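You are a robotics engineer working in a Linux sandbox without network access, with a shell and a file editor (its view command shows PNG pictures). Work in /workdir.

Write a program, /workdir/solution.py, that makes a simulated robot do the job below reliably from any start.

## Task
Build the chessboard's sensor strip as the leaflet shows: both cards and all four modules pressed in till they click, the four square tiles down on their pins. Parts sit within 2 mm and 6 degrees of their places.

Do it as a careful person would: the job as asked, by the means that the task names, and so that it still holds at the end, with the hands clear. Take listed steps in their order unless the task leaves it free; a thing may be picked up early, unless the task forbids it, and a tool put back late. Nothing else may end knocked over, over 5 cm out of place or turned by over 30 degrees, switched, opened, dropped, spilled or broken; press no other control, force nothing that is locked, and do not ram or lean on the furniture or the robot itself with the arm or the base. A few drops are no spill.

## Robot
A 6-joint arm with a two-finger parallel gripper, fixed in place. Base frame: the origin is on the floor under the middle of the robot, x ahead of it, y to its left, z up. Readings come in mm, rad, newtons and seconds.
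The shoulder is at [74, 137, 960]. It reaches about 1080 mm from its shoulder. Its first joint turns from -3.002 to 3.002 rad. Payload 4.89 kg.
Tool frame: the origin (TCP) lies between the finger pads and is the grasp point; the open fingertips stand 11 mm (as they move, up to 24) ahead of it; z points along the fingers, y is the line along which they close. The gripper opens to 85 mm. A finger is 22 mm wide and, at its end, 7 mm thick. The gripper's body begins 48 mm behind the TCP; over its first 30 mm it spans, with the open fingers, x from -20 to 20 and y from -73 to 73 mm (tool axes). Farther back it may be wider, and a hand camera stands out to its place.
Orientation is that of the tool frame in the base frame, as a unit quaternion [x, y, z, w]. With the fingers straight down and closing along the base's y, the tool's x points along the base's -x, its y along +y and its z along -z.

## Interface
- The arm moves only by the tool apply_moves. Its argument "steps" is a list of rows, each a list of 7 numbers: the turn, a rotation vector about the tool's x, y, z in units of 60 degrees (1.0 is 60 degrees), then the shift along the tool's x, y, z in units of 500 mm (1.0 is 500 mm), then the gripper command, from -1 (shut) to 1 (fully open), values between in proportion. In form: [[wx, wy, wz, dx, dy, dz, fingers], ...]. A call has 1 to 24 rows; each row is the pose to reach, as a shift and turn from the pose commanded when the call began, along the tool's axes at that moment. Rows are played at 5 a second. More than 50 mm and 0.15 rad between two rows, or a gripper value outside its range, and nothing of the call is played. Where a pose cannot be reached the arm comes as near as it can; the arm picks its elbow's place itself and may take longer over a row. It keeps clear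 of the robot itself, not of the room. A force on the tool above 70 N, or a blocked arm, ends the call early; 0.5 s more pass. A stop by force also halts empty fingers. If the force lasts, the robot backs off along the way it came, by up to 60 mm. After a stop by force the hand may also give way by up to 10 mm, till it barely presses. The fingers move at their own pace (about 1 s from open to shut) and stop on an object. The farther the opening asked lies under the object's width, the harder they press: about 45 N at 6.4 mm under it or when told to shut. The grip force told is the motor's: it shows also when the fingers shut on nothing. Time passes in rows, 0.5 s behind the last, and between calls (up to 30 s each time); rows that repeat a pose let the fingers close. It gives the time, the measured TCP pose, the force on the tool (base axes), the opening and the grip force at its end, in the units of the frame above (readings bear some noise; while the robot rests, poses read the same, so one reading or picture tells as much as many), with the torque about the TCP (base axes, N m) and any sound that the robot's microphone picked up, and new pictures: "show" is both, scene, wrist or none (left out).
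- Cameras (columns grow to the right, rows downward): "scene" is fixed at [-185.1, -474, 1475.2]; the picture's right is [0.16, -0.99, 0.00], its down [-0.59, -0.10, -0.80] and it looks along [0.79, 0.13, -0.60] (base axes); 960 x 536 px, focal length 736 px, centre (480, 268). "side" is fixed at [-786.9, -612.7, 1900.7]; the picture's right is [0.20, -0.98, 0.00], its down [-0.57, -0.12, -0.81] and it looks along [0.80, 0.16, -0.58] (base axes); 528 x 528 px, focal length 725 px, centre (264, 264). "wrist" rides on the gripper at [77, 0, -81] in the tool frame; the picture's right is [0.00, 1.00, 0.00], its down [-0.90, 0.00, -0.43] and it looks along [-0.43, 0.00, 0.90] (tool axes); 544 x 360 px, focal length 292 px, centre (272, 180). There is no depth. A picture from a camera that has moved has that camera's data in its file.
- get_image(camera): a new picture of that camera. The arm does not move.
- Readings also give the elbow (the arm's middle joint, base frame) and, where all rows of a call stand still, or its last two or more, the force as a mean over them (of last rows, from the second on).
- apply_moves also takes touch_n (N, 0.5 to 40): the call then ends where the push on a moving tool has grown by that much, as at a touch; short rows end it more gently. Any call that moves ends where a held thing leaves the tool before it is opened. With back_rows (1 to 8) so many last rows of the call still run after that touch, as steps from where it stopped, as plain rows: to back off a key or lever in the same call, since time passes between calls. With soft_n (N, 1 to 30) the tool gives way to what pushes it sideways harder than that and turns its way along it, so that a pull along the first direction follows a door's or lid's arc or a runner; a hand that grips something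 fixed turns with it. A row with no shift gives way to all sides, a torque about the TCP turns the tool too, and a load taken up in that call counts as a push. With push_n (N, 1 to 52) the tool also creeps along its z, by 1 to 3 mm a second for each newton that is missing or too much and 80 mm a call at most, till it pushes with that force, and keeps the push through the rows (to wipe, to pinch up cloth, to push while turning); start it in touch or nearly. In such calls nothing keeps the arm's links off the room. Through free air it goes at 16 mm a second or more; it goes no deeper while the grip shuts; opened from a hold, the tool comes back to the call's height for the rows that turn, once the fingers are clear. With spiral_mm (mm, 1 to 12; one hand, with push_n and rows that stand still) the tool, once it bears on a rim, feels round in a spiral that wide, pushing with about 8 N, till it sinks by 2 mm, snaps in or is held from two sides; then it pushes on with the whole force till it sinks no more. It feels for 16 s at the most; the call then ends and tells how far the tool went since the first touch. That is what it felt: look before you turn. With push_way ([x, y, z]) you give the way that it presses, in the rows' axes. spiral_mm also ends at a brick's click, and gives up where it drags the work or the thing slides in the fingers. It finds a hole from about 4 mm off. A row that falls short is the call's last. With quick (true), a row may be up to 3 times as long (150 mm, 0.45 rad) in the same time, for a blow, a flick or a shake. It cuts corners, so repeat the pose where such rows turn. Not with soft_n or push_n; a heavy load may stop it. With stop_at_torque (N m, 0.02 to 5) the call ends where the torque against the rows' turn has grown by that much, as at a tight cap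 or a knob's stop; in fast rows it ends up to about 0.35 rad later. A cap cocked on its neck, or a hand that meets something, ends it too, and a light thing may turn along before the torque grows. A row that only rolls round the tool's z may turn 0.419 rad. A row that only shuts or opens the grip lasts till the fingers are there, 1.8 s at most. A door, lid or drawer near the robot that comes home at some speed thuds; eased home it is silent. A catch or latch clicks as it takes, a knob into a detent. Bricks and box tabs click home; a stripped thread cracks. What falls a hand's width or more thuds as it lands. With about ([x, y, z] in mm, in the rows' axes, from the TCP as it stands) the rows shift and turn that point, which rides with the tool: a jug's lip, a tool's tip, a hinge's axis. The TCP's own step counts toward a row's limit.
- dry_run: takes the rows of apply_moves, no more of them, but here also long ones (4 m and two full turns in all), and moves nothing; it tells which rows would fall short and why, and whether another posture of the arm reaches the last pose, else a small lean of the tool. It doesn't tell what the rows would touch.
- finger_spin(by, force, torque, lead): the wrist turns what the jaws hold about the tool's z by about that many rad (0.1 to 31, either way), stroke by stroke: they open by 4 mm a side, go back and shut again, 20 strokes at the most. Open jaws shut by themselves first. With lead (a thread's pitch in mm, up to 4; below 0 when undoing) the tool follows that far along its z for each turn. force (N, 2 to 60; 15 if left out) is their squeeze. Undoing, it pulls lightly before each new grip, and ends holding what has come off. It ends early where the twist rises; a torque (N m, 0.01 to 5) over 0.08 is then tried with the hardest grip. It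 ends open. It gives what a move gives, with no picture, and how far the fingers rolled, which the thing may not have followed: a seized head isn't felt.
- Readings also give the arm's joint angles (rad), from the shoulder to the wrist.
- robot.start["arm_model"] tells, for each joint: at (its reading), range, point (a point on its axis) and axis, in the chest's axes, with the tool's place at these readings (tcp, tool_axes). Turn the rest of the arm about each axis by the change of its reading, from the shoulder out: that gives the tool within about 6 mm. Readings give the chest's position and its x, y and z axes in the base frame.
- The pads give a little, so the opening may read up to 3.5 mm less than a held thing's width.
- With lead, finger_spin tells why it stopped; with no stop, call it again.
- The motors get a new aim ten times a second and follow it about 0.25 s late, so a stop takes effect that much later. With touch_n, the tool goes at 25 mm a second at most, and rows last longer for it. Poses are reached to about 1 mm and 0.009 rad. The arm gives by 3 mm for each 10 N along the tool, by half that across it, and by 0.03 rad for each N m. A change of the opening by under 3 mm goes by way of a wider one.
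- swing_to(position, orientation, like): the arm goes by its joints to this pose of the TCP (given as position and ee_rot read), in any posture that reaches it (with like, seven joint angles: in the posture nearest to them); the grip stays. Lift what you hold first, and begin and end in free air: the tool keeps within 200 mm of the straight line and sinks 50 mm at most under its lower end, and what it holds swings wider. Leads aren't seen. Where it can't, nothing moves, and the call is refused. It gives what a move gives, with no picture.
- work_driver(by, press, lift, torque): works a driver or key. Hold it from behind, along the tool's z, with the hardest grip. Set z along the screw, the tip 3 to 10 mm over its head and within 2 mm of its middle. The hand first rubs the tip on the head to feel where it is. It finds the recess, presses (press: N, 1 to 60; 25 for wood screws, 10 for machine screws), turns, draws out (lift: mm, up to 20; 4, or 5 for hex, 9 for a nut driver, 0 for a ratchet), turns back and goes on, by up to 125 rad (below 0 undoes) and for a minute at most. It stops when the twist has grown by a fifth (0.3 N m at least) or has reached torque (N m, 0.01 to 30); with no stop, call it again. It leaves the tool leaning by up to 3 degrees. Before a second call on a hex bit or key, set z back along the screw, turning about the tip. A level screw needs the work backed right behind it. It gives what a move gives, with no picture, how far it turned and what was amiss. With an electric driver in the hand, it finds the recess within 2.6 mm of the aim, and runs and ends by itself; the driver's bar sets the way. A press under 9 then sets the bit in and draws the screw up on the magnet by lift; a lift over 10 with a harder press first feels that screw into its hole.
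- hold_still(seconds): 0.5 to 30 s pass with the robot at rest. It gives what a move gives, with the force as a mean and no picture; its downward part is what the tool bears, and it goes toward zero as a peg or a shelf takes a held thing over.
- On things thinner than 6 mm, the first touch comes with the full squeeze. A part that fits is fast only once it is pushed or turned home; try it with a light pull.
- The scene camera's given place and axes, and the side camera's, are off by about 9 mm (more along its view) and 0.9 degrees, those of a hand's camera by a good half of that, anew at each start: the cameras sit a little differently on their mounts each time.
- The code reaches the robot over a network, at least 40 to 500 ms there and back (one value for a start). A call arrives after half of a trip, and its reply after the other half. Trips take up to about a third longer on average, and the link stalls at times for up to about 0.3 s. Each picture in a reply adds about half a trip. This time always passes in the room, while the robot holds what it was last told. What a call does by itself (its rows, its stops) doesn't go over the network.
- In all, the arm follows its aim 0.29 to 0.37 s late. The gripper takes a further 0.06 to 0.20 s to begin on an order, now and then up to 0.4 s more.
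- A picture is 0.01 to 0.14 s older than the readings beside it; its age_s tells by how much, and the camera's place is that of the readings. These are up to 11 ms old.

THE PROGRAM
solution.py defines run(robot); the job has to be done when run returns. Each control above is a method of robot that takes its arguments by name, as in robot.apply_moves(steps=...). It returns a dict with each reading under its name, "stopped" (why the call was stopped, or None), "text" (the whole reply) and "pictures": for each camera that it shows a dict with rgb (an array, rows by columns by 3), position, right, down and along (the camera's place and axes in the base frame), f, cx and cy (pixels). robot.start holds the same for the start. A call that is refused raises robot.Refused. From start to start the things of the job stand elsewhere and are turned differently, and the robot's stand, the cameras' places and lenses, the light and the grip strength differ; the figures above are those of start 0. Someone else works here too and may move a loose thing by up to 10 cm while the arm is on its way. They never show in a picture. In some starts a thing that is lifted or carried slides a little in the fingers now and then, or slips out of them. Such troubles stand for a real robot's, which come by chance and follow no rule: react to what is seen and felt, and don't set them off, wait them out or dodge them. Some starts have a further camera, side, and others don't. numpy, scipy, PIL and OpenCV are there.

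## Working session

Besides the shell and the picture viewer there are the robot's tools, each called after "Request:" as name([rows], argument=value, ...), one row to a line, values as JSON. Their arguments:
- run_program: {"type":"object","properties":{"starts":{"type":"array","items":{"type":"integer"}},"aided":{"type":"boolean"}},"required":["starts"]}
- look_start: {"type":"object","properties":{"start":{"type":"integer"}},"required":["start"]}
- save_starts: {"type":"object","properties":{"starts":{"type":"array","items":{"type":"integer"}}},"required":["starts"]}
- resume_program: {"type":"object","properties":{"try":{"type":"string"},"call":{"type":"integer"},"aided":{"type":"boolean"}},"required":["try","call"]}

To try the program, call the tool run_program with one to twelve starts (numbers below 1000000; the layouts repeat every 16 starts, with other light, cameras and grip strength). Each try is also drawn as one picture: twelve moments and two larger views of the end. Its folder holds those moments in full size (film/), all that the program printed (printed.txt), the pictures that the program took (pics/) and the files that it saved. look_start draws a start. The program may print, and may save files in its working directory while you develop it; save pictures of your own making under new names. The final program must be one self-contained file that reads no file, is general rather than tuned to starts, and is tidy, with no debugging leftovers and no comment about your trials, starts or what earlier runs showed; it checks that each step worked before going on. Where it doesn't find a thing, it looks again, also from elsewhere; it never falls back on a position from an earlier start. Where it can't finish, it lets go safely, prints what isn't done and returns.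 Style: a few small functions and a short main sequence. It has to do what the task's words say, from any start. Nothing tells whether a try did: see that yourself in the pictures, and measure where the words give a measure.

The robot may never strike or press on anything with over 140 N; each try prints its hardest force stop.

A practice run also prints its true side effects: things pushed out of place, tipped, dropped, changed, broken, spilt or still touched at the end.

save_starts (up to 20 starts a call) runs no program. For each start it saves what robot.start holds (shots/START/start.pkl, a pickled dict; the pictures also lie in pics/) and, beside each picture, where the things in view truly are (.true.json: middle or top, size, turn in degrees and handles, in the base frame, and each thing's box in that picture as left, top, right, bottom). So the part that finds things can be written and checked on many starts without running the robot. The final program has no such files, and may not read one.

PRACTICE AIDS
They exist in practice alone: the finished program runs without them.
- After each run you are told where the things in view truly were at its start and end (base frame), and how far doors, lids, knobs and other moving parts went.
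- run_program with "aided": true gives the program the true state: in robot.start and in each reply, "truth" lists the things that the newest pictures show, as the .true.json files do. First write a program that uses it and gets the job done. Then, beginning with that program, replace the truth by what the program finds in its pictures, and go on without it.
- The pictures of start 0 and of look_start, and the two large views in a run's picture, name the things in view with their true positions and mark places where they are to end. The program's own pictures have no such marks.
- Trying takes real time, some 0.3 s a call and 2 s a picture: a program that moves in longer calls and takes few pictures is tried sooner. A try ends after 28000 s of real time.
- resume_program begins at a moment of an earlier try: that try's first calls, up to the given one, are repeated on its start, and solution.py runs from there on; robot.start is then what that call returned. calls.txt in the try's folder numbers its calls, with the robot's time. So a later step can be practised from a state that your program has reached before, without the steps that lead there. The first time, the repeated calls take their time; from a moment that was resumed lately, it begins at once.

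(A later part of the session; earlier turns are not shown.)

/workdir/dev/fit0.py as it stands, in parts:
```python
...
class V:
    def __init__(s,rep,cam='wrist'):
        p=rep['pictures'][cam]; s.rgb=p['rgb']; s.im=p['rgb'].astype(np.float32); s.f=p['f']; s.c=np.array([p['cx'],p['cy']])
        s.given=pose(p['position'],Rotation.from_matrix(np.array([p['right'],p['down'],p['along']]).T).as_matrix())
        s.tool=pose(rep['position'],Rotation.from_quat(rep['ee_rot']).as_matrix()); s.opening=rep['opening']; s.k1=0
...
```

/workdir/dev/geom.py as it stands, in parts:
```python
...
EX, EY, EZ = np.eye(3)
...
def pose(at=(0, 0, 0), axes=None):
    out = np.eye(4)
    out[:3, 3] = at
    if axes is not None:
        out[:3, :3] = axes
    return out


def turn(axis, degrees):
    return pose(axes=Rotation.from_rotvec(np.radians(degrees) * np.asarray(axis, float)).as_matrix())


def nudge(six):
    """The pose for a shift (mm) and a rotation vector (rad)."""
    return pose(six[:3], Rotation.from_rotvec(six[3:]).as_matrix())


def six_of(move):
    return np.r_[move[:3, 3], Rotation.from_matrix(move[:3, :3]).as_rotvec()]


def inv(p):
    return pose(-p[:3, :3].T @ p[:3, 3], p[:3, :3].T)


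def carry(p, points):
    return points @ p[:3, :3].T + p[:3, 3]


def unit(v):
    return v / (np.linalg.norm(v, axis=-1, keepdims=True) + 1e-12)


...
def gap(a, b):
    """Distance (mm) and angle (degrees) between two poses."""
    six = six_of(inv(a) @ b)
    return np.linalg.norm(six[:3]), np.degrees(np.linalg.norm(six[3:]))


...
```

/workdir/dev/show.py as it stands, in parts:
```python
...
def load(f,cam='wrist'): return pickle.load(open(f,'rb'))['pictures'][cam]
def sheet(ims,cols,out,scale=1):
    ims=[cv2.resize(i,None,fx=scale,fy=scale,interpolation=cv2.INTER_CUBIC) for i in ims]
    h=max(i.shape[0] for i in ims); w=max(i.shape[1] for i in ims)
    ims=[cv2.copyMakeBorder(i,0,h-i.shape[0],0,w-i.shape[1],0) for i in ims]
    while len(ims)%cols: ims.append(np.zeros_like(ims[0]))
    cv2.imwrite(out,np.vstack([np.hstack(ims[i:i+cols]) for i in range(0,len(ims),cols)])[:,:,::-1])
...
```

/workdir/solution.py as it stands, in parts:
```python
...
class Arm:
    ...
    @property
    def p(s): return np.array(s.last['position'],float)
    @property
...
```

View /workdir/pics/a.png

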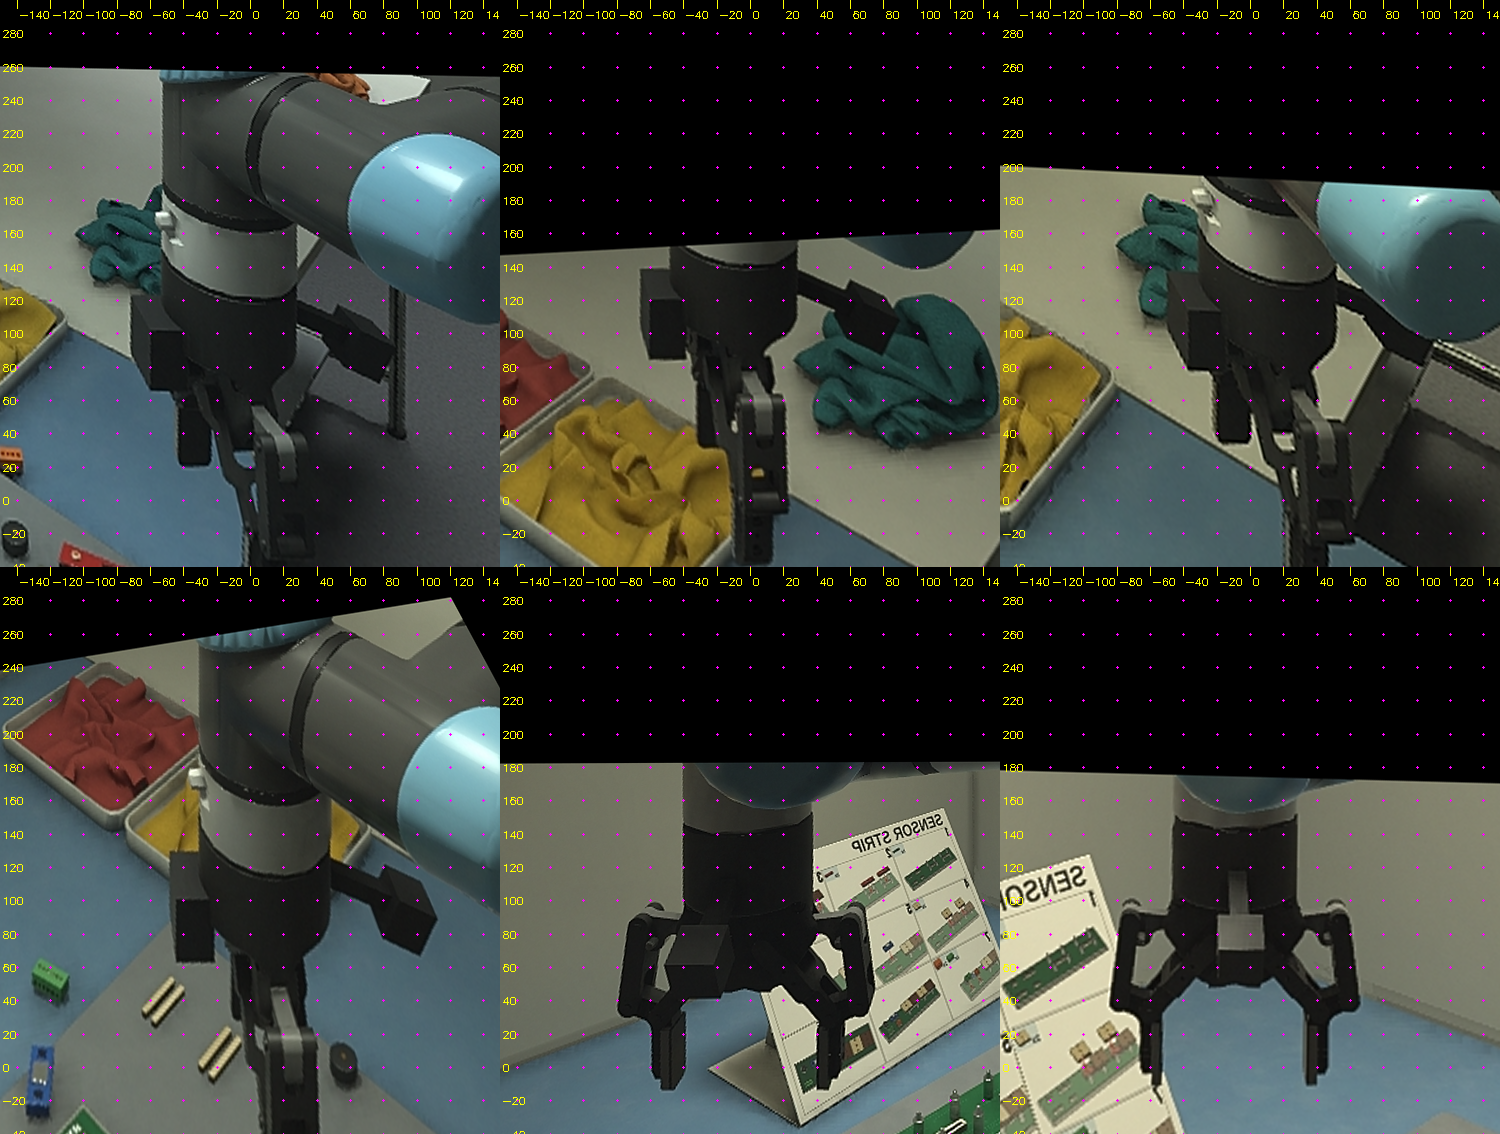

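```bash
cd /workdir; cat > dev/hand.py <<'E'
# ---------------------------------------------------------------- the hand's own build

OPEN = 85.0
CAMERA_AT = np.array([77.0, 0, -81])
CAMERA_ALONG = np.array([-0.431, 0, 0.902])


def tip_ahead(opening):
    """How far the fingertips stand ahead of the TCP: they swing on links."""
    return np.sqrt(57.5 ** 2 - (opening / 2 - 5.5) ** 2) - 33


def down(yaw):
    """Fingers down, the camera standing out toward yaw (degrees)."""
    return turn(EZ, yaw) @ turn(EX, 180)


def finger_solids(opening):
    """Boxes round the fingers, for what they hide from the hand's camera."""
    tip, inner = tip_ahead(opening), opening / 2
    boxes = ((12, inner + 4, 5, tip - 19, 20), (14, inner + 10, 5, tip - 30, 18), (21, inner + 13, 20, tip - 62, 22))
    return [(np.array([0, side * y, z]), np.array([hx, hy, hz]), False) for hx, y, hy, z, hz in boxes for side in (-1, 1)]


def hand_balls(opening):
    """Balls (x, y, z, radius) in the tool frame that stand for the hand."""
    tip, inner = tip_ahead(opening), opening / 2
    balls = []
    for side in (-1, 1):
        balls += [(x, side * (inner + y), tip - 0.5, 0.5) for x in (-10.5, -5, 0, 5, 10.5) for y in (0.5, 6.5)]
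        balls += [(x, side * (inner + 3.5), tip - z, 3.5) for x in (-7.5, 0, 7.5) for z in (5, 11, 18, 25, 32)]
        balls += [(x, side * (inner + 8), tip - z, 4) for x in (-4, 4) for z in (18, 26, 34)]
        balls += [(x, side * (inner + y), tip - 50, 10) for x in (-10, 10) for y in (6, 21)]
        balls += [(x, side * y, z, 12) for x in (-8, 8) for y, z in ((inner / 3 + 47, -60), (inner / 4 + 50, -82), (22, -59))]
    balls += [(0, 0, z, 42) for z in range(-105, -300, -30)]
    balls += [(83, 0, -93, 23), (55, 0, -112, 14), (-44, 0, -94, 20), (-44, 0, -114, 20)]
    return np.array(balls)


def posture(tools, shoulder):
    """For tool poses: the stretch of the arm (mm), the last joint's angle (degrees) and balls round the wrist."""
    x, z = tools[..., :3, 0], tools[..., :3, 2]
    wrist = tools[..., :3, 3] - 242 * z
    out = wrist - shoulder
    swing = np.arctan2(out[..., 1], out[..., 0]) - np.arcsin(134 / np.maximum(np.hypot(out[..., 0], out[..., 1]), 135))
    aside = np.stack([-np.sin(swing), np.cos(swing), 0 * swing], -1)
    link = unit(np.cross(z, aside))
    forearm_end = wrist - 100 * link - 134 * aside
    roll = np.degrees(np.arctan2(np.sum(x * np.cross(link, z), -1), -np.sum(x * link, -1)))
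    balls = np.stack([wrist - 100 * link, forearm_end, forearm_end - 30 * aside], -2)
    return np.linalg.norm(forearm_end - shoulder, axis=-1), roll, balls


def distance(obstacles, points):
    """Least signed distance from points to obstacles, each a pose with a box or a cylinder in it."""
    least = np.full(points.shape[:-1], 200.0)
    flat = points.reshape(-1, 3)
    low, high = flat.min(0), flat.max(0)
    for place, (middle, half, round_) in obstacles:
        centre, span = carry(place, middle), np.abs(place[:3, :3]) @ half
        if np.any(centre - span > high + 70) or np.any(centre + span < low - 70):
            continue
        local = (points - centre) @ place[:3, :3]
        over = np.abs(local) - half
        if round_:
            over = np.stack([np.hypot(local[..., 0], local[..., 1]) - half[0], over[..., 2]], -1)
        least = np.minimum(least, np.linalg.norm(np.maximum(over, 0), axis=-1) + np.minimum(over.max(-1), 0))
    return least


def placed(poses, points):
    """Points carried by each of many poses."""
    return points @ np.swapaxes(poses[:, :3, :3], 1, 2) + poses[:, None, :3, 3]


class Hand:
    """The arm, moved by poses in the base frame."""

    def __init__(self, robot):
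        self.robot = robot
        self.shoulder = np.array(robot.start["chest position"]) + robot.start["arm_model"]["point"][0]
        self.read(robot.start)
        self.asked = OPEN

    def read(self, reply):
        self.reply = reply
        self.now = pose(reply["position"], Rotation.from_quat(reply["ee_rot"]).as_matrix())
        self.opening = reply["opening"]
        return reply

    def reaches(self, tools):
        stretch, roll, _ = posture(tools, self.shoulder)
        return (stretch > 205) & (stretch < 803) & (np.abs(roll) < 166)

    def clearance(self, tools, opening, obstacles):
        """For each tool pose, the room between the hand and the obstacles; bulky parts keep a margin."""
        balls = hand_balls(opening)
        margin = balls[:, 3] + np.clip(balls[:, 3] - 6, 0, 5)
        room = (distance(obstacles, placed(tools, balls[:, :3])) - margin).min(1)
        return np.minimum(room, distance(obstacles, posture(tools, self.shoulder)[2]).min(1) - 75)

    def play(self, poses, opening=None, **options):
        """Go through the poses, one to a row; the options hold for every call, pictures come with the last."""
        self.asked = self.asked if opening is None else opening
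        grip = float(np.clip(2 * self.asked / OPEN - 1, -1, 1))
        show = options.pop("show", "none")
        for first in range(0, len(poses), 24):
            origin = poses[first - 1] if first else self.now
            sixes = [six_of(inv(origin) @ p) for p in poses[first:first + 24]]
            rows = [[*map(float, six[3:] / np.radians(60)), *map(float, six[:3] / 500), grip] for six in sixes]
            last = first + 24 >= len(poses)
            self.read(self.robot.apply_moves(steps=rows, show=show if last else "none", **options))
            if self.reply["stopped"]:
                break
        return self.reply

    def way(self, start, goal, step=45.0):
        """Poses from start to goal; the hand rolls the way round that the last joint allows."""
        def split(tool):
            lean = Rotation.align_vectors([tool[:3, 2]], [-EZ])[0]
            x = lean.inv().apply(tool[:3, 0])
            free = np.degrees(np.arctan2(*(self.shoulder - tool[:3, 3])[1::-1])) - 15
            return np.r_[tool[:3, 3], lean.as_rotvec(), free], np.degrees(np.arctan2(x[1], x[0]))

        (a, yaw_a), (b, yaw_b) = split(start), split(goal)
        roll = posture(start, self.shoulder)[1] - posture(goal, self.shoulder)[1] + (b[6] - a[6] + 180) % 360 - 180
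        roll += (yaw_b - yaw_a - roll + 180) % 360 - 180
        count = np.ceil(max(np.linalg.norm(b[:3] - a[:3]) / step,
                            np.hypot(np.linalg.norm(b[3:6] - a[3:6]), np.radians(roll)) / 0.135, 1))
        return [nudge((a + (b - a) * t)[:6]) @ down(yaw_a + roll * t) for t in np.arange(1, count + 1) / count]

    def line(self, goal, opening=None, step=45.0, rest=0, **options):
        return self.play(self.way(self.now, goal, step) + [goal] * rest, opening, **options)

    def travel(self, goal, floor, opening=None, **options):
        """Up till the TCP is above floor, across and down to the goal, where the hand comes to rest."""
        stops = [self.now]
        near = gap(self.now, goal)
        if near[0] > 25 or near[1] > 15:
            stops += [pose((0, 0, floor - end[2, 3])) @ end for end in (self.now, goal) if end[2, 3] < floor - 3]
        stops.append(goal)
        poses = [p for a, b in zip(stops, stops[1:]) for p in self.way(a, b)]
        return self.play(poses + [goal] * 2, opening, **options)


def looking(at, yaw, tilt, away, below=0.0):
    """The tool pose that shows a point from this far; with tilt the camera comes down to a lower view."""
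    axes = down(yaw) @ turn(EY, -tilt)
    ray = carry(turn(EY, -below), CAMERA_ALONG)
    return pose(at) @ axes @ pose(-CAMERA_AT - away * ray)
E
cat > dev/t_data.py <<'E'
import pickle
def run(robot):
    h=Hand(robot); log=[]
    T={}
    truth=robot.start['truth']
    def keep(tag):
        r=h.reply
        if r['stopped']: print('STOP',tag,r['stopped'])
        if 'wrist' in r.get('pictures',{}): log.append((tag,r))
    log.append(('start',robot.start))
    r=h.travel(pose((480,-300,1100))@down(135),1050,show='both'); keep('high')
    truth=r['truth']+[t for t in truth if not any(t['name']==q['name'] and np.linalg.norm(np.subtract(t['centre'],q['centre']))<3 for q in r['truth'])]
    c=[t for t in truth if t['name']=='strip carrier'][0]
    C=pose((c['centre'][0],c['centre'][1],754))@turn(EZ,c['yaw'])
    for x,yaw,tilt in ((-90,45,0),(-60,135,22),(60,135,-22),(90,225,0)):
        h.travel(looking(carry(C,np.array([x,0,20.])),yaw,tilt,195),860,show='wrist'); keep('cal')
    for u,v in ((300,40),(300,-150),(0,-150),(0,40),(-300,40),(-300,-150)):
        at=carry(C,np.array([u,v,0.]))
        cands=np.array([looking(at,135,t,335) for t in (-15,-5,5,15,25,35,-25,-35)])
        ok=h.reaches(cands); print('survey',u,v,ok.argmax())
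        h.travel(cands[ok.argmax()],900,show='wrist'); keep('survey')
    obs=[(C@pose((80,187,-14))@turn(EX,-27),(np.array([0,10,150.]),np.array([215,12,150.]),False)),(C,(np.array([0,0,-30.]),np.array([900,900,55.]),False)),(C,(np.array([0,0,24.]),np.array([180,50,24.]),False))]
    parts=[t for t in truth if any(k in t['name'] for k in('tile','card','module','beeper','block'))]
    parts.sort(key=lambda t:-t['centre'][0]-t['centre'][1])
    print(len(parts),'parts')
    flip=1
    for i,t in enumerate(parts):
        at=np.array(t['centre'],float); flip=-flip
        plan=[(135+45*flip,15,165,0,860),(135-45*flip,15,165,0,860)]
        if t['name']=='beeper': plan+=[(135-45*flip,33,160,10,850),(135,33,160,10,850),(135+45*flip,33,160,10,850)]
        for yaw,tilt,d,below,fl in plan:
            opts=[(yaw+dy,tilt+dt) for dy in range(-90,91,10) for dt in (0,-10,-20,10,20)]
            opts.sort(key=lambda o:abs(o[0]-yaw)+3*abs(o[1]-tilt))
            cands=np.array([looking(at,y,tl,d,below) for y,tl in opts])
            ok=h.reaches(cands)&(h.clearance(cands,85,obs)>0)
            if not ok.any(): print('no view',t['name']); continue
            g=cands[ok.argmax()]
            h.travel(g,fl,show='wrist'); keep(f'part{i}:'+t['name'])
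            e=gap(g,h.now)
            if e[0]>4 or e[1]>1.5: print(t['name'],opts[ok.argmax()],np.round(e,1),np.round(posture(g,h.shoulder)[:2]),h.reply['joint angles'])
    print(np.round(posture(h.now,h.shoulder)[:2]),h.reply['joint angles'])
    pickle.dump(log,open('log.pkl','wb'))
E
cat dev/geom.py dev/hand.py dev/t_data.py > solution.py
```

```text
(no output)
```

Request:
run_program(starts=[5,7], aided=true)

```text
start 5: the program ran to its end; ended at 111 s after 34 calls; force stops 0; side effects: none; picture: runs/006_start5/film.png
truly, at the start (base frame, mm): dark square tile middle [762.0, -110.0, 759.0], turned -143.0 degrees; light square tile middle [608.0, -191.0, 759.0], turned 105.0 degrees; dark square tile middle [910.0, -238.0, 756.0], turned -134.0 degrees; light square tile middle [935.0, -43.0, 753.0], turned 110.0 degrees; sensor card middle [472.0, -383.0, 764.0], turned 38.0 degrees; sensor card middle [547.0, -621.0, 750.0], turned 45.0 degrees; processor module middle [565.0, -532.0, 763.0], turned 134.0 degrees; beeper middle [377.0, -276.0, 749.0], turned 57.0 degrees; orange terminal block middle [260.0, -503.0, 750.0], turned 112.0 degrees; green terminal block middle [802.0, -390.0, 750.0], turned 52.0 degrees; sensor kit board middle [620.0, -301.0, 750.0], turned -135.0 degrees; strip carrier middle [652.0, -332.0, 778.0], turned -135.0 degrees
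truly, at the end (base frame, mm): dark square tile middle [762.0, -110.0, 759.0], turned -143.0 degrees; light square tile middle [608.0, -191.0, 759.0], turned 105.0 degrees; dark square tile middle [910.0, -238.0, 756.0], turned -134.0 degrees; light square tile middle [935.0, -43.0, 753.0], turned 110.0 degrees; sensor card middle [472.0, -383.0, 764.0], turned 38.0 degrees; sensor card middle [547.0, -621.0, 750.0], turned 45.0 degrees; processor module middle [565.0, -532.0, 763.0], turned 134.0 degrees; beeper middle [377.0, -276.0, 749.0], turned 57.0 degrees; orange terminal block middle [260.0, -503.0, 750.0], turned 112.0 degrees; green terminal block middle [802.0, -390.0, 750.0], turned 52.0 degrees; yellow duster middle [358.0, -783.0, 756.0]; wash dish middle [362.0, -785.0, 753.0], turned -135.0 degrees; sensor kit board middle [620.0, -301.0, 750.0], turned -135.0 degrees; strip carrier middle [652.0, -332.0, 778.0], turned -135.0 degrees
survey 300 40 0
survey 300 -150 0
survey 0 -150 0
survey 0 40 0
survey -300 40 1
survey -300 -150 0
10 parts
light square tile (90, 15) [4.7 0.3] [771.  83.] [-0.119, 1.133, 0.0, 0.679, 1.843, 1.824, 1.445]
light square tile (180, 15) [4.6 0.1] [697. -12.] [-0.22, 0.937, 0.0, 1.112, 2.304, 1.517, -0.213]
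dark square tile (90, 15) [4.8 0.3] [598.  76.] [-0.239, 0.693, 0.0, 1.508, 2.264, 1.826, 1.319]
dark square tile (180, 15) [4.5 0.4] [531. -21.] [-0.386, 0.618, 0.0, 1.728, 2.587, 1.478, -0.37]
green terminal block (180, 15) [4.6 0.4] [667. -39.] [-0.705, 0.888, 0.0, 1.215, 2.299, 1.403, -0.689]
beeper (180, 15) [4.5 0.2] [256. -69.] [-1.218, 0.101, 0.0, 2.513, 2.707, 1.33, -1.208]
processor module (90, 15) [6.2 0.1] [576.  36.] [-0.935, 0.674, 0.0, 1.597, 2.484, 1.726, 0.618]
sensor card (90, 15) [5.  0.1] [626.  30.] [-1.023, 0.798, 0.0, 1.384, 2.407, 1.707, 0.532]
sensor card (180, 15) [4.3 0.2] [639. -66.] [-1.171, 0.801, 0.0, 1.356, 2.26, 1.325, -1.157]
[363.   9.] [-1.414, 0.356, 0.0, 2.225, 2.836, 1.614, 0.148]

start 7: the program ran to its end; ended at 126 s after 34 calls; force stops 0; side effects: none; picture: runs/006_start7/film.png
truly, at the start (base frame, mm): dark square tile middle [685.0, -74.0, 759.0], turned 86.0 degrees; light square tile middle [883.0, -42.0, 745.0], turned 125.0 degrees; dark square tile middle [407.0, -227.0, 759.0], turned 123.0 degrees; light square tile middle [775.0, 54.0, 752.0], turned 78.0 degrees; sensor card middle [210.0, -560.0, 750.0], turned 141.0 degrees; sensor card middle [366.0, -611.0, 764.0], turned -37.0 degrees; processor module middle [421.0, -540.0, 763.0], turned 18.0 degrees; beeper middle [409.0, -470.0, 763.0], turned 56.0 degrees; orange terminal block middle [307.0, -407.0, 764.0], turned 90.0 degrees; green terminal block middle [303.0, -222.0, 750.0], turned 112.0 degrees; sensor kit board middle [514.0, -265.0, 750.0], turned -135.0 degrees; strip carrier middle [546.0, -297.0, 778.0], turned -135.0 degrees; yellow duster middle [252.0, -748.0, 756.0]; wash dish middle [256.0, -750.0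, 753.0], turned -135.0 degrees
truly, at the end (base frame, mm): dark square tile middle [685.0, -74.0, 759.0], turned 86.0 degrees; light square tile middle [883.0, -42.0, 745.0], turned 125.0 degrees; dark square tile middle [407.0, -227.0, 759.0], turned 123.0 degrees; light square tile middle [775.0, 54.0, 752.0], turned 78.0 degrees; sensor card middle [210.0, -560.0, 750.0], turned 141.0 degrees; sensor card middle [366.0, -611.0, 764.0], turned -37.0 degrees; processor module middle [421.0, -540.0, 763.0], turned 18.0 degrees; beeper middle [409.0, -470.0, 763.0], turned 56.0 degrees; orange terminal block middle [307.0, -407.0, 764.0], turned 90.0 degrees; green terminal block middle [303.0, -222.0, 750.0], turned 112.0 degrees; yellow duster middle [252.0, -748.0, 756.0]; wash dish middle [256.0, -750.0, 753.0], turned -135.0 degrees; sensor kit board middle [514.0, -265.0, 750.0], turned -135.0 degrees; red cloth middle [413.0, -906.0, 754.0]; wash dish middle [413.0, -907.0, 753.0], turned -135.0 degrees; strip carrier middle [546.0, -297.0, 778.0], turned -135.0 degrees
survey 300 40 0
survey 300 -150 0
survey 0 -150 0
survey 0 40 0
survey -300 40 0
survey -300 -150 0
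10 parts
dark square tile (90, 15) [4.8 0.2] [520.  77.] [-0.211, 0.545, 0.0, 1.778, 2.382, 1.831, 1.353]
dark square tile (180, 15) [4.2 0.2] [246. -61.] [-1.073, 0.082, 0.0, 2.538, 2.749, 1.342, -1.056]
beeper (180, 15) [4.8 0.4] [439. -73.] [-1.288, 0.403, 0.0, 2.021, 2.498, 1.321, -1.285]
[397.   2.] [-1.539, 0.414, 0.0, 2.131, 2.803, 1.576, 0.035]
```

```bash
cd /workdir; python3 - <<'E'
import sys; sys.path.insert(0,'dev')
from show import *
L=pickle.load(open('runs/006_start7/log.pkl','rb'))
print([t for t,_ in L])
sheet([r['pictures']['wrist']['rgb'][::-1,::-1] for t,r in L if t in('high','cal','survey')]+[L[2+10+0][1]['pictures']['wrist']['rgb'][::-1,::-1]],3,'pics/a.png',1.0)
ims=[]
for s in (5,7):
    L=pickle.load(open(f'runs/006_start{s}/log.pkl','rb'))
    ims+=[r['pictures']['wrist']['rgb'][::-1,::-1][70:210,192:352] for t,r in L if 'beeper' in t][1:]
    k=[r['pictures']['wrist']['rgb'][::-1,::-1][90:270,170:375] for t,r in L if 'card' in t]
    ims+=[cv2.resize(x,(160,140)) for x in k]
sheet(ims,4,'pics/b.png',3)
E
```

```text
['start', 'high', 'cal', 'cal', 'cal', 'cal', 'survey', 'survey', 'survey', 'survey', 'survey', 'survey', 'part0:light square tile', 'part0:light square tile', 'part1:light square tile', 'part1:light square tile', 'part2:dark square tile', 'part2:dark square tile', 'part3:dark square tile', 'part3:dark square tile', 'part4:green terminal block', 'part4:green terminal block', 'part5:beeper', 'part5:beeper', 'part5:beeper', 'part5:beeper', 'part5:beeper', 'part6:orange terminal block', 'part6:orange terminal block', 'part7:processor module', 'part7:processor module', 'part8:sensor card', 'part8:sensor card', 'part9:sensor card', 'part9:sensor card']
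```

View /workdir/pics/a.png

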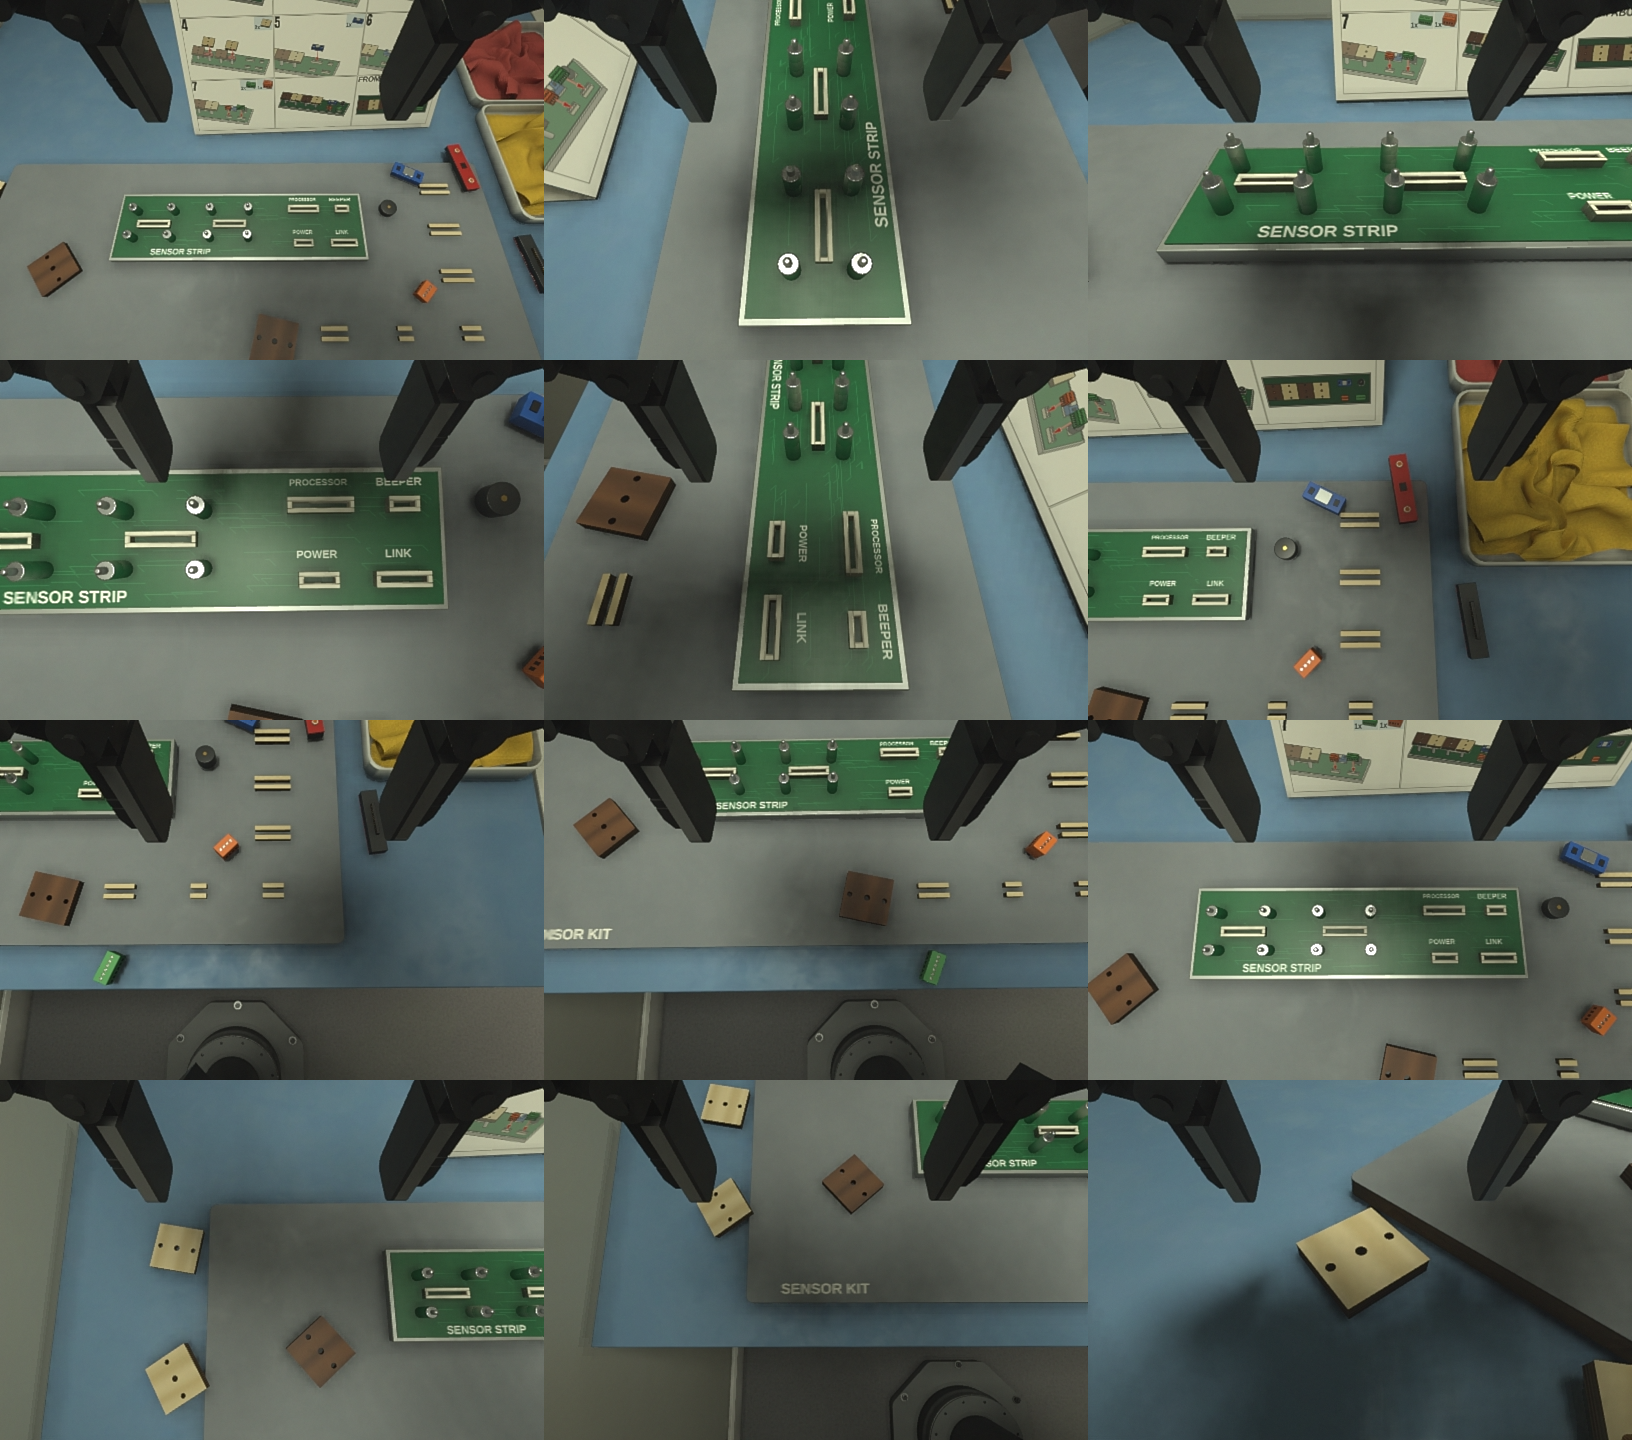

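View /workdir/pics/b.png

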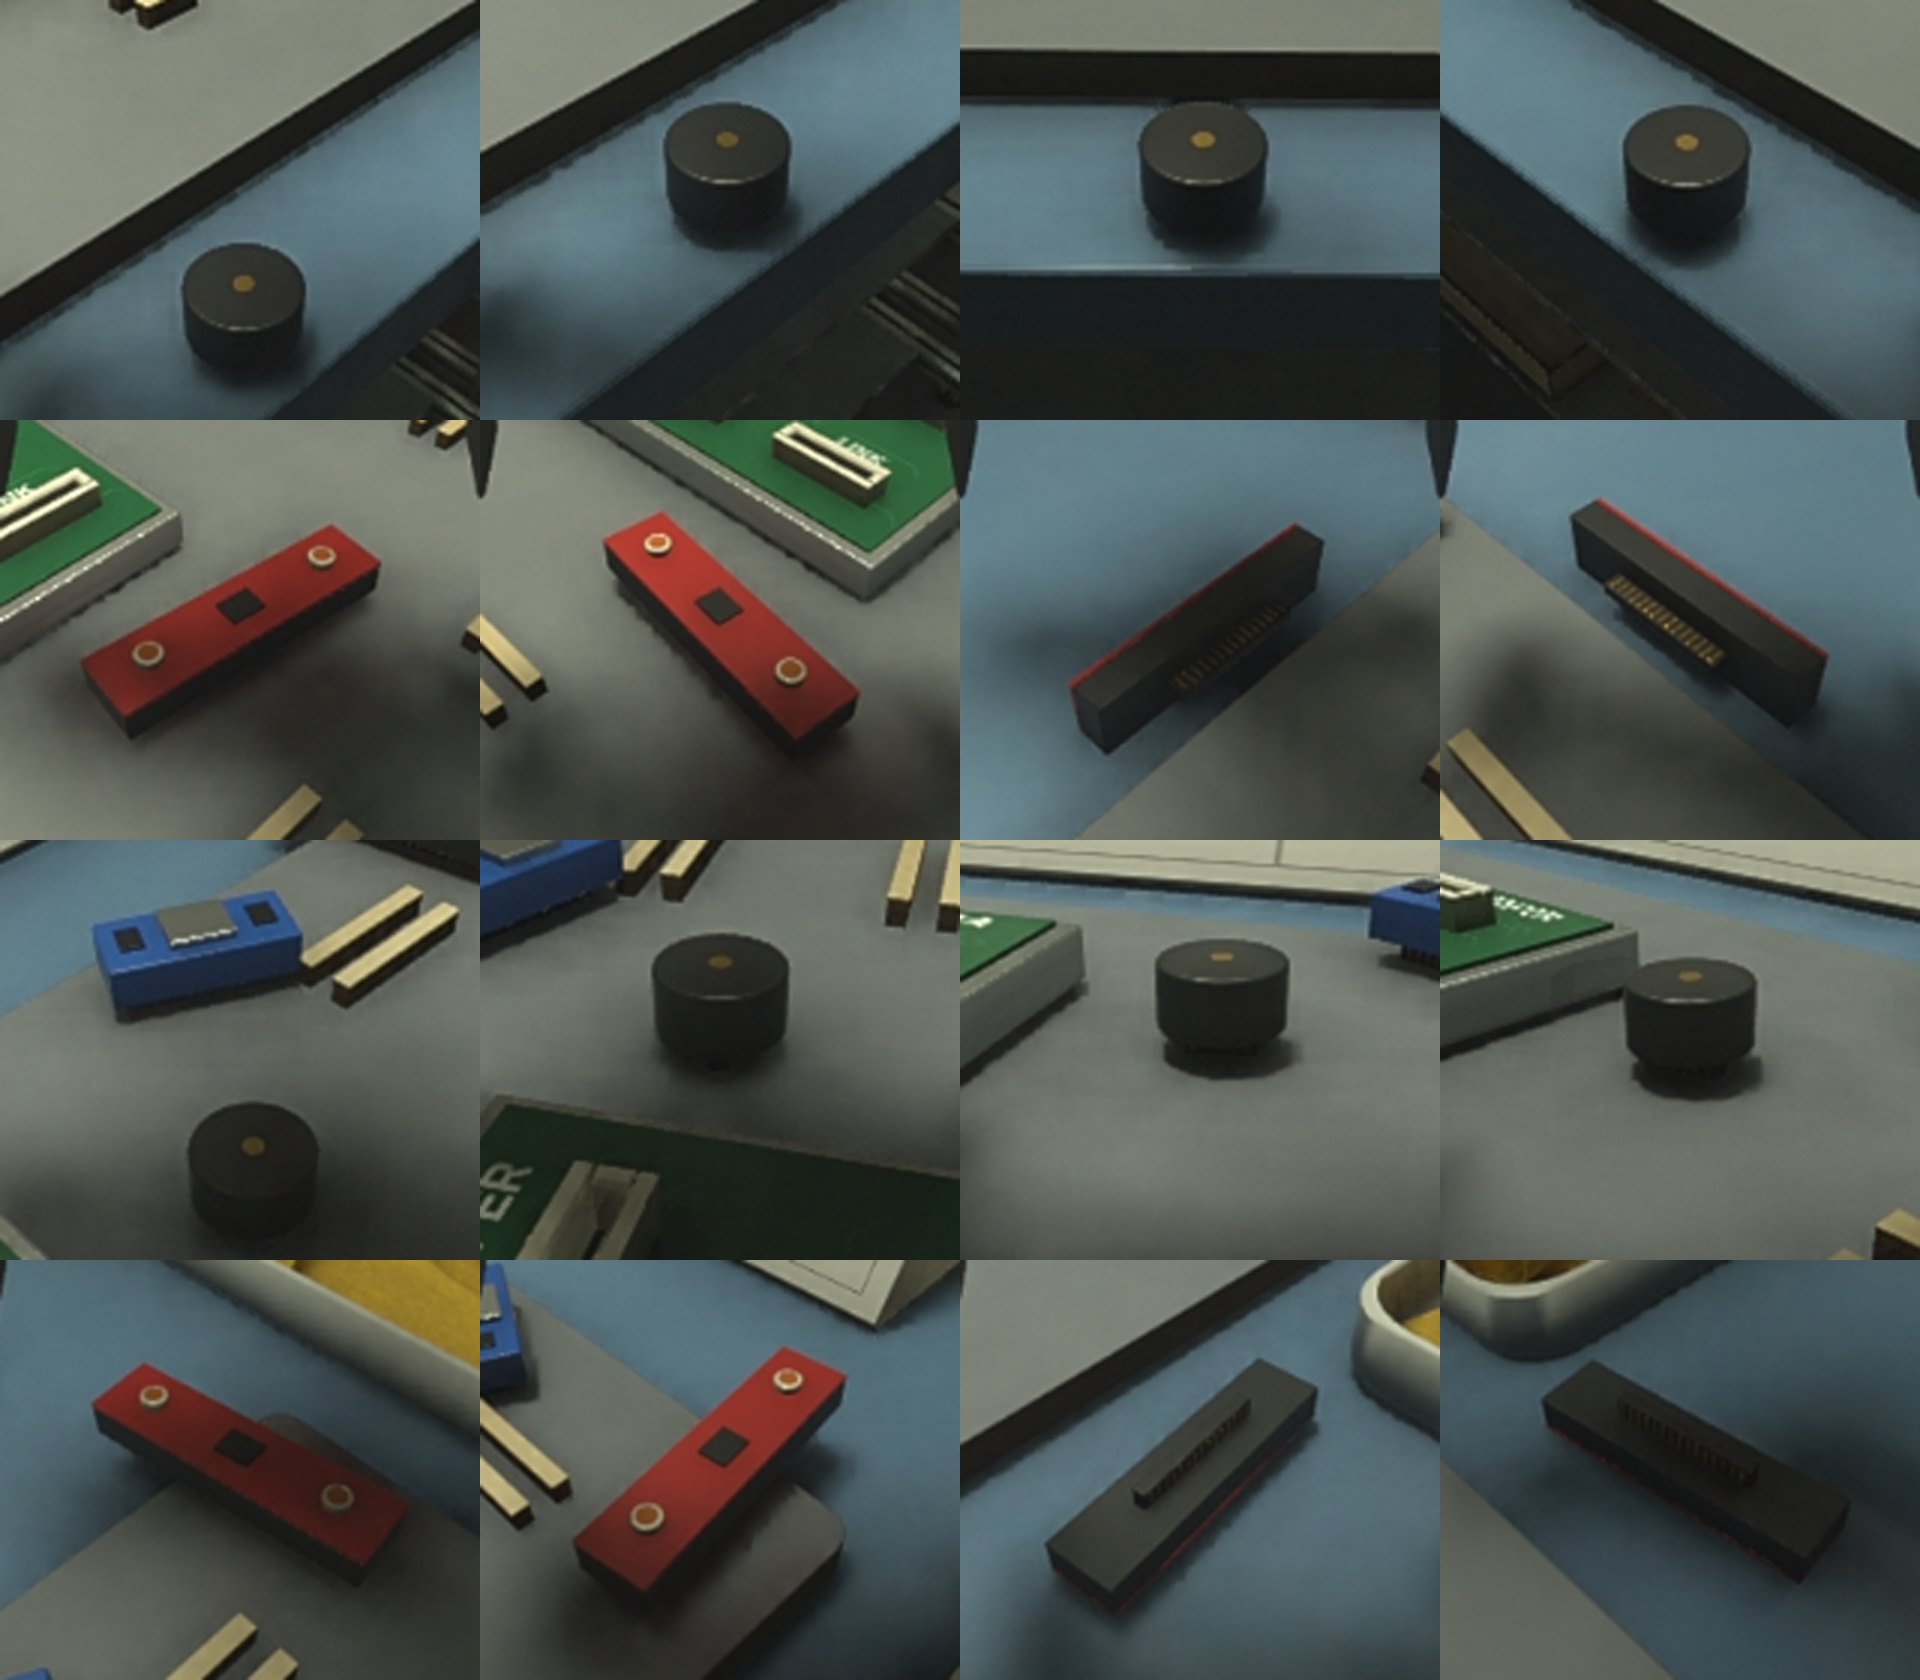

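```bash
cd /workdir; python3 - <<'E'
s=open('dev/hand.py').read()
s=s.replace('''        self.read(robot.start)
        self.asked = OPEN
''','''        self.read(robot.start)
        self.aim, self.asked = self.now, OPEN
''')
old=s[s.index('        show = options.pop("show", "none")'):s.index('    def way(')]
new='''        show = options.pop("show", "none")
        sag, twist = pose(self.aim[:3, 3] - self.now[:3, 3]), pose(axes=self.now[:3, :3].T @ self.aim[:3, :3])
        aims = [sag @ p @ twist for p in poses]
        for first in range(0, len(aims), 24):
            batch = aims[first:first + 24]
            sixes = [six_of(inv(self.aim) @ p) for p in batch]
            rows = [[*map(float, six[3:] / np.radians(60)), *map(float, six[:3] / 500), grip] for six in sixes]
            self.read(self.robot.apply_moves(steps=rows, show=show if first + 24 >= len(aims) else "none", **options))
            cut_short = self.reply["stopped"] or gap(self.now, batch[-1])[0] > 15
            self.aim = self.now if cut_short else batch[-1]
            if cut_short:
                break
        return self.reply

'''
s=s.replace(old,new); open('dev/hand.py','w').write(s)
s=open('dev/t_data.py').read()
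s=s.replace("plan+=[(135-45*flip,33,160,10,850),(135,33,160,10,850),(135+45*flip,33,160,10,850)]","plan+=[(135-45*flip,36,140,12,850),(135,36,140,12,850),(135+45*flip,36,140,12,850)]")
s=s.replace("np.array([900,900,55.])","np.array([900,900,30.])")
s=s.replace("    flip=1\n","    flip=1\n    obs+=[(pose(t['centre']),(np.zeros(3),np.array([t['size'][0]*.7]*2+[18.]),True)) for t in parts]\n")
s=s.replace("if e[0]>4 or e[1]>1.5","if e[0]>2.5 or e[1]>1")
s=s.replace("print('survey',u,v,ok.argmax())","").replace("ok=h.reaches(cands); \n","ok=h.reaches(cands)\n")
s=s.replace("(h.clearance(cands,85,obs)>0)","(h.clearance(cands,85,obs)>5)")
open('dev/t_data.py','w').write(s)
E
cat dev/geom.py dev/hand.py dev/t_data.py > solution.py
```

```text
(no output)
```

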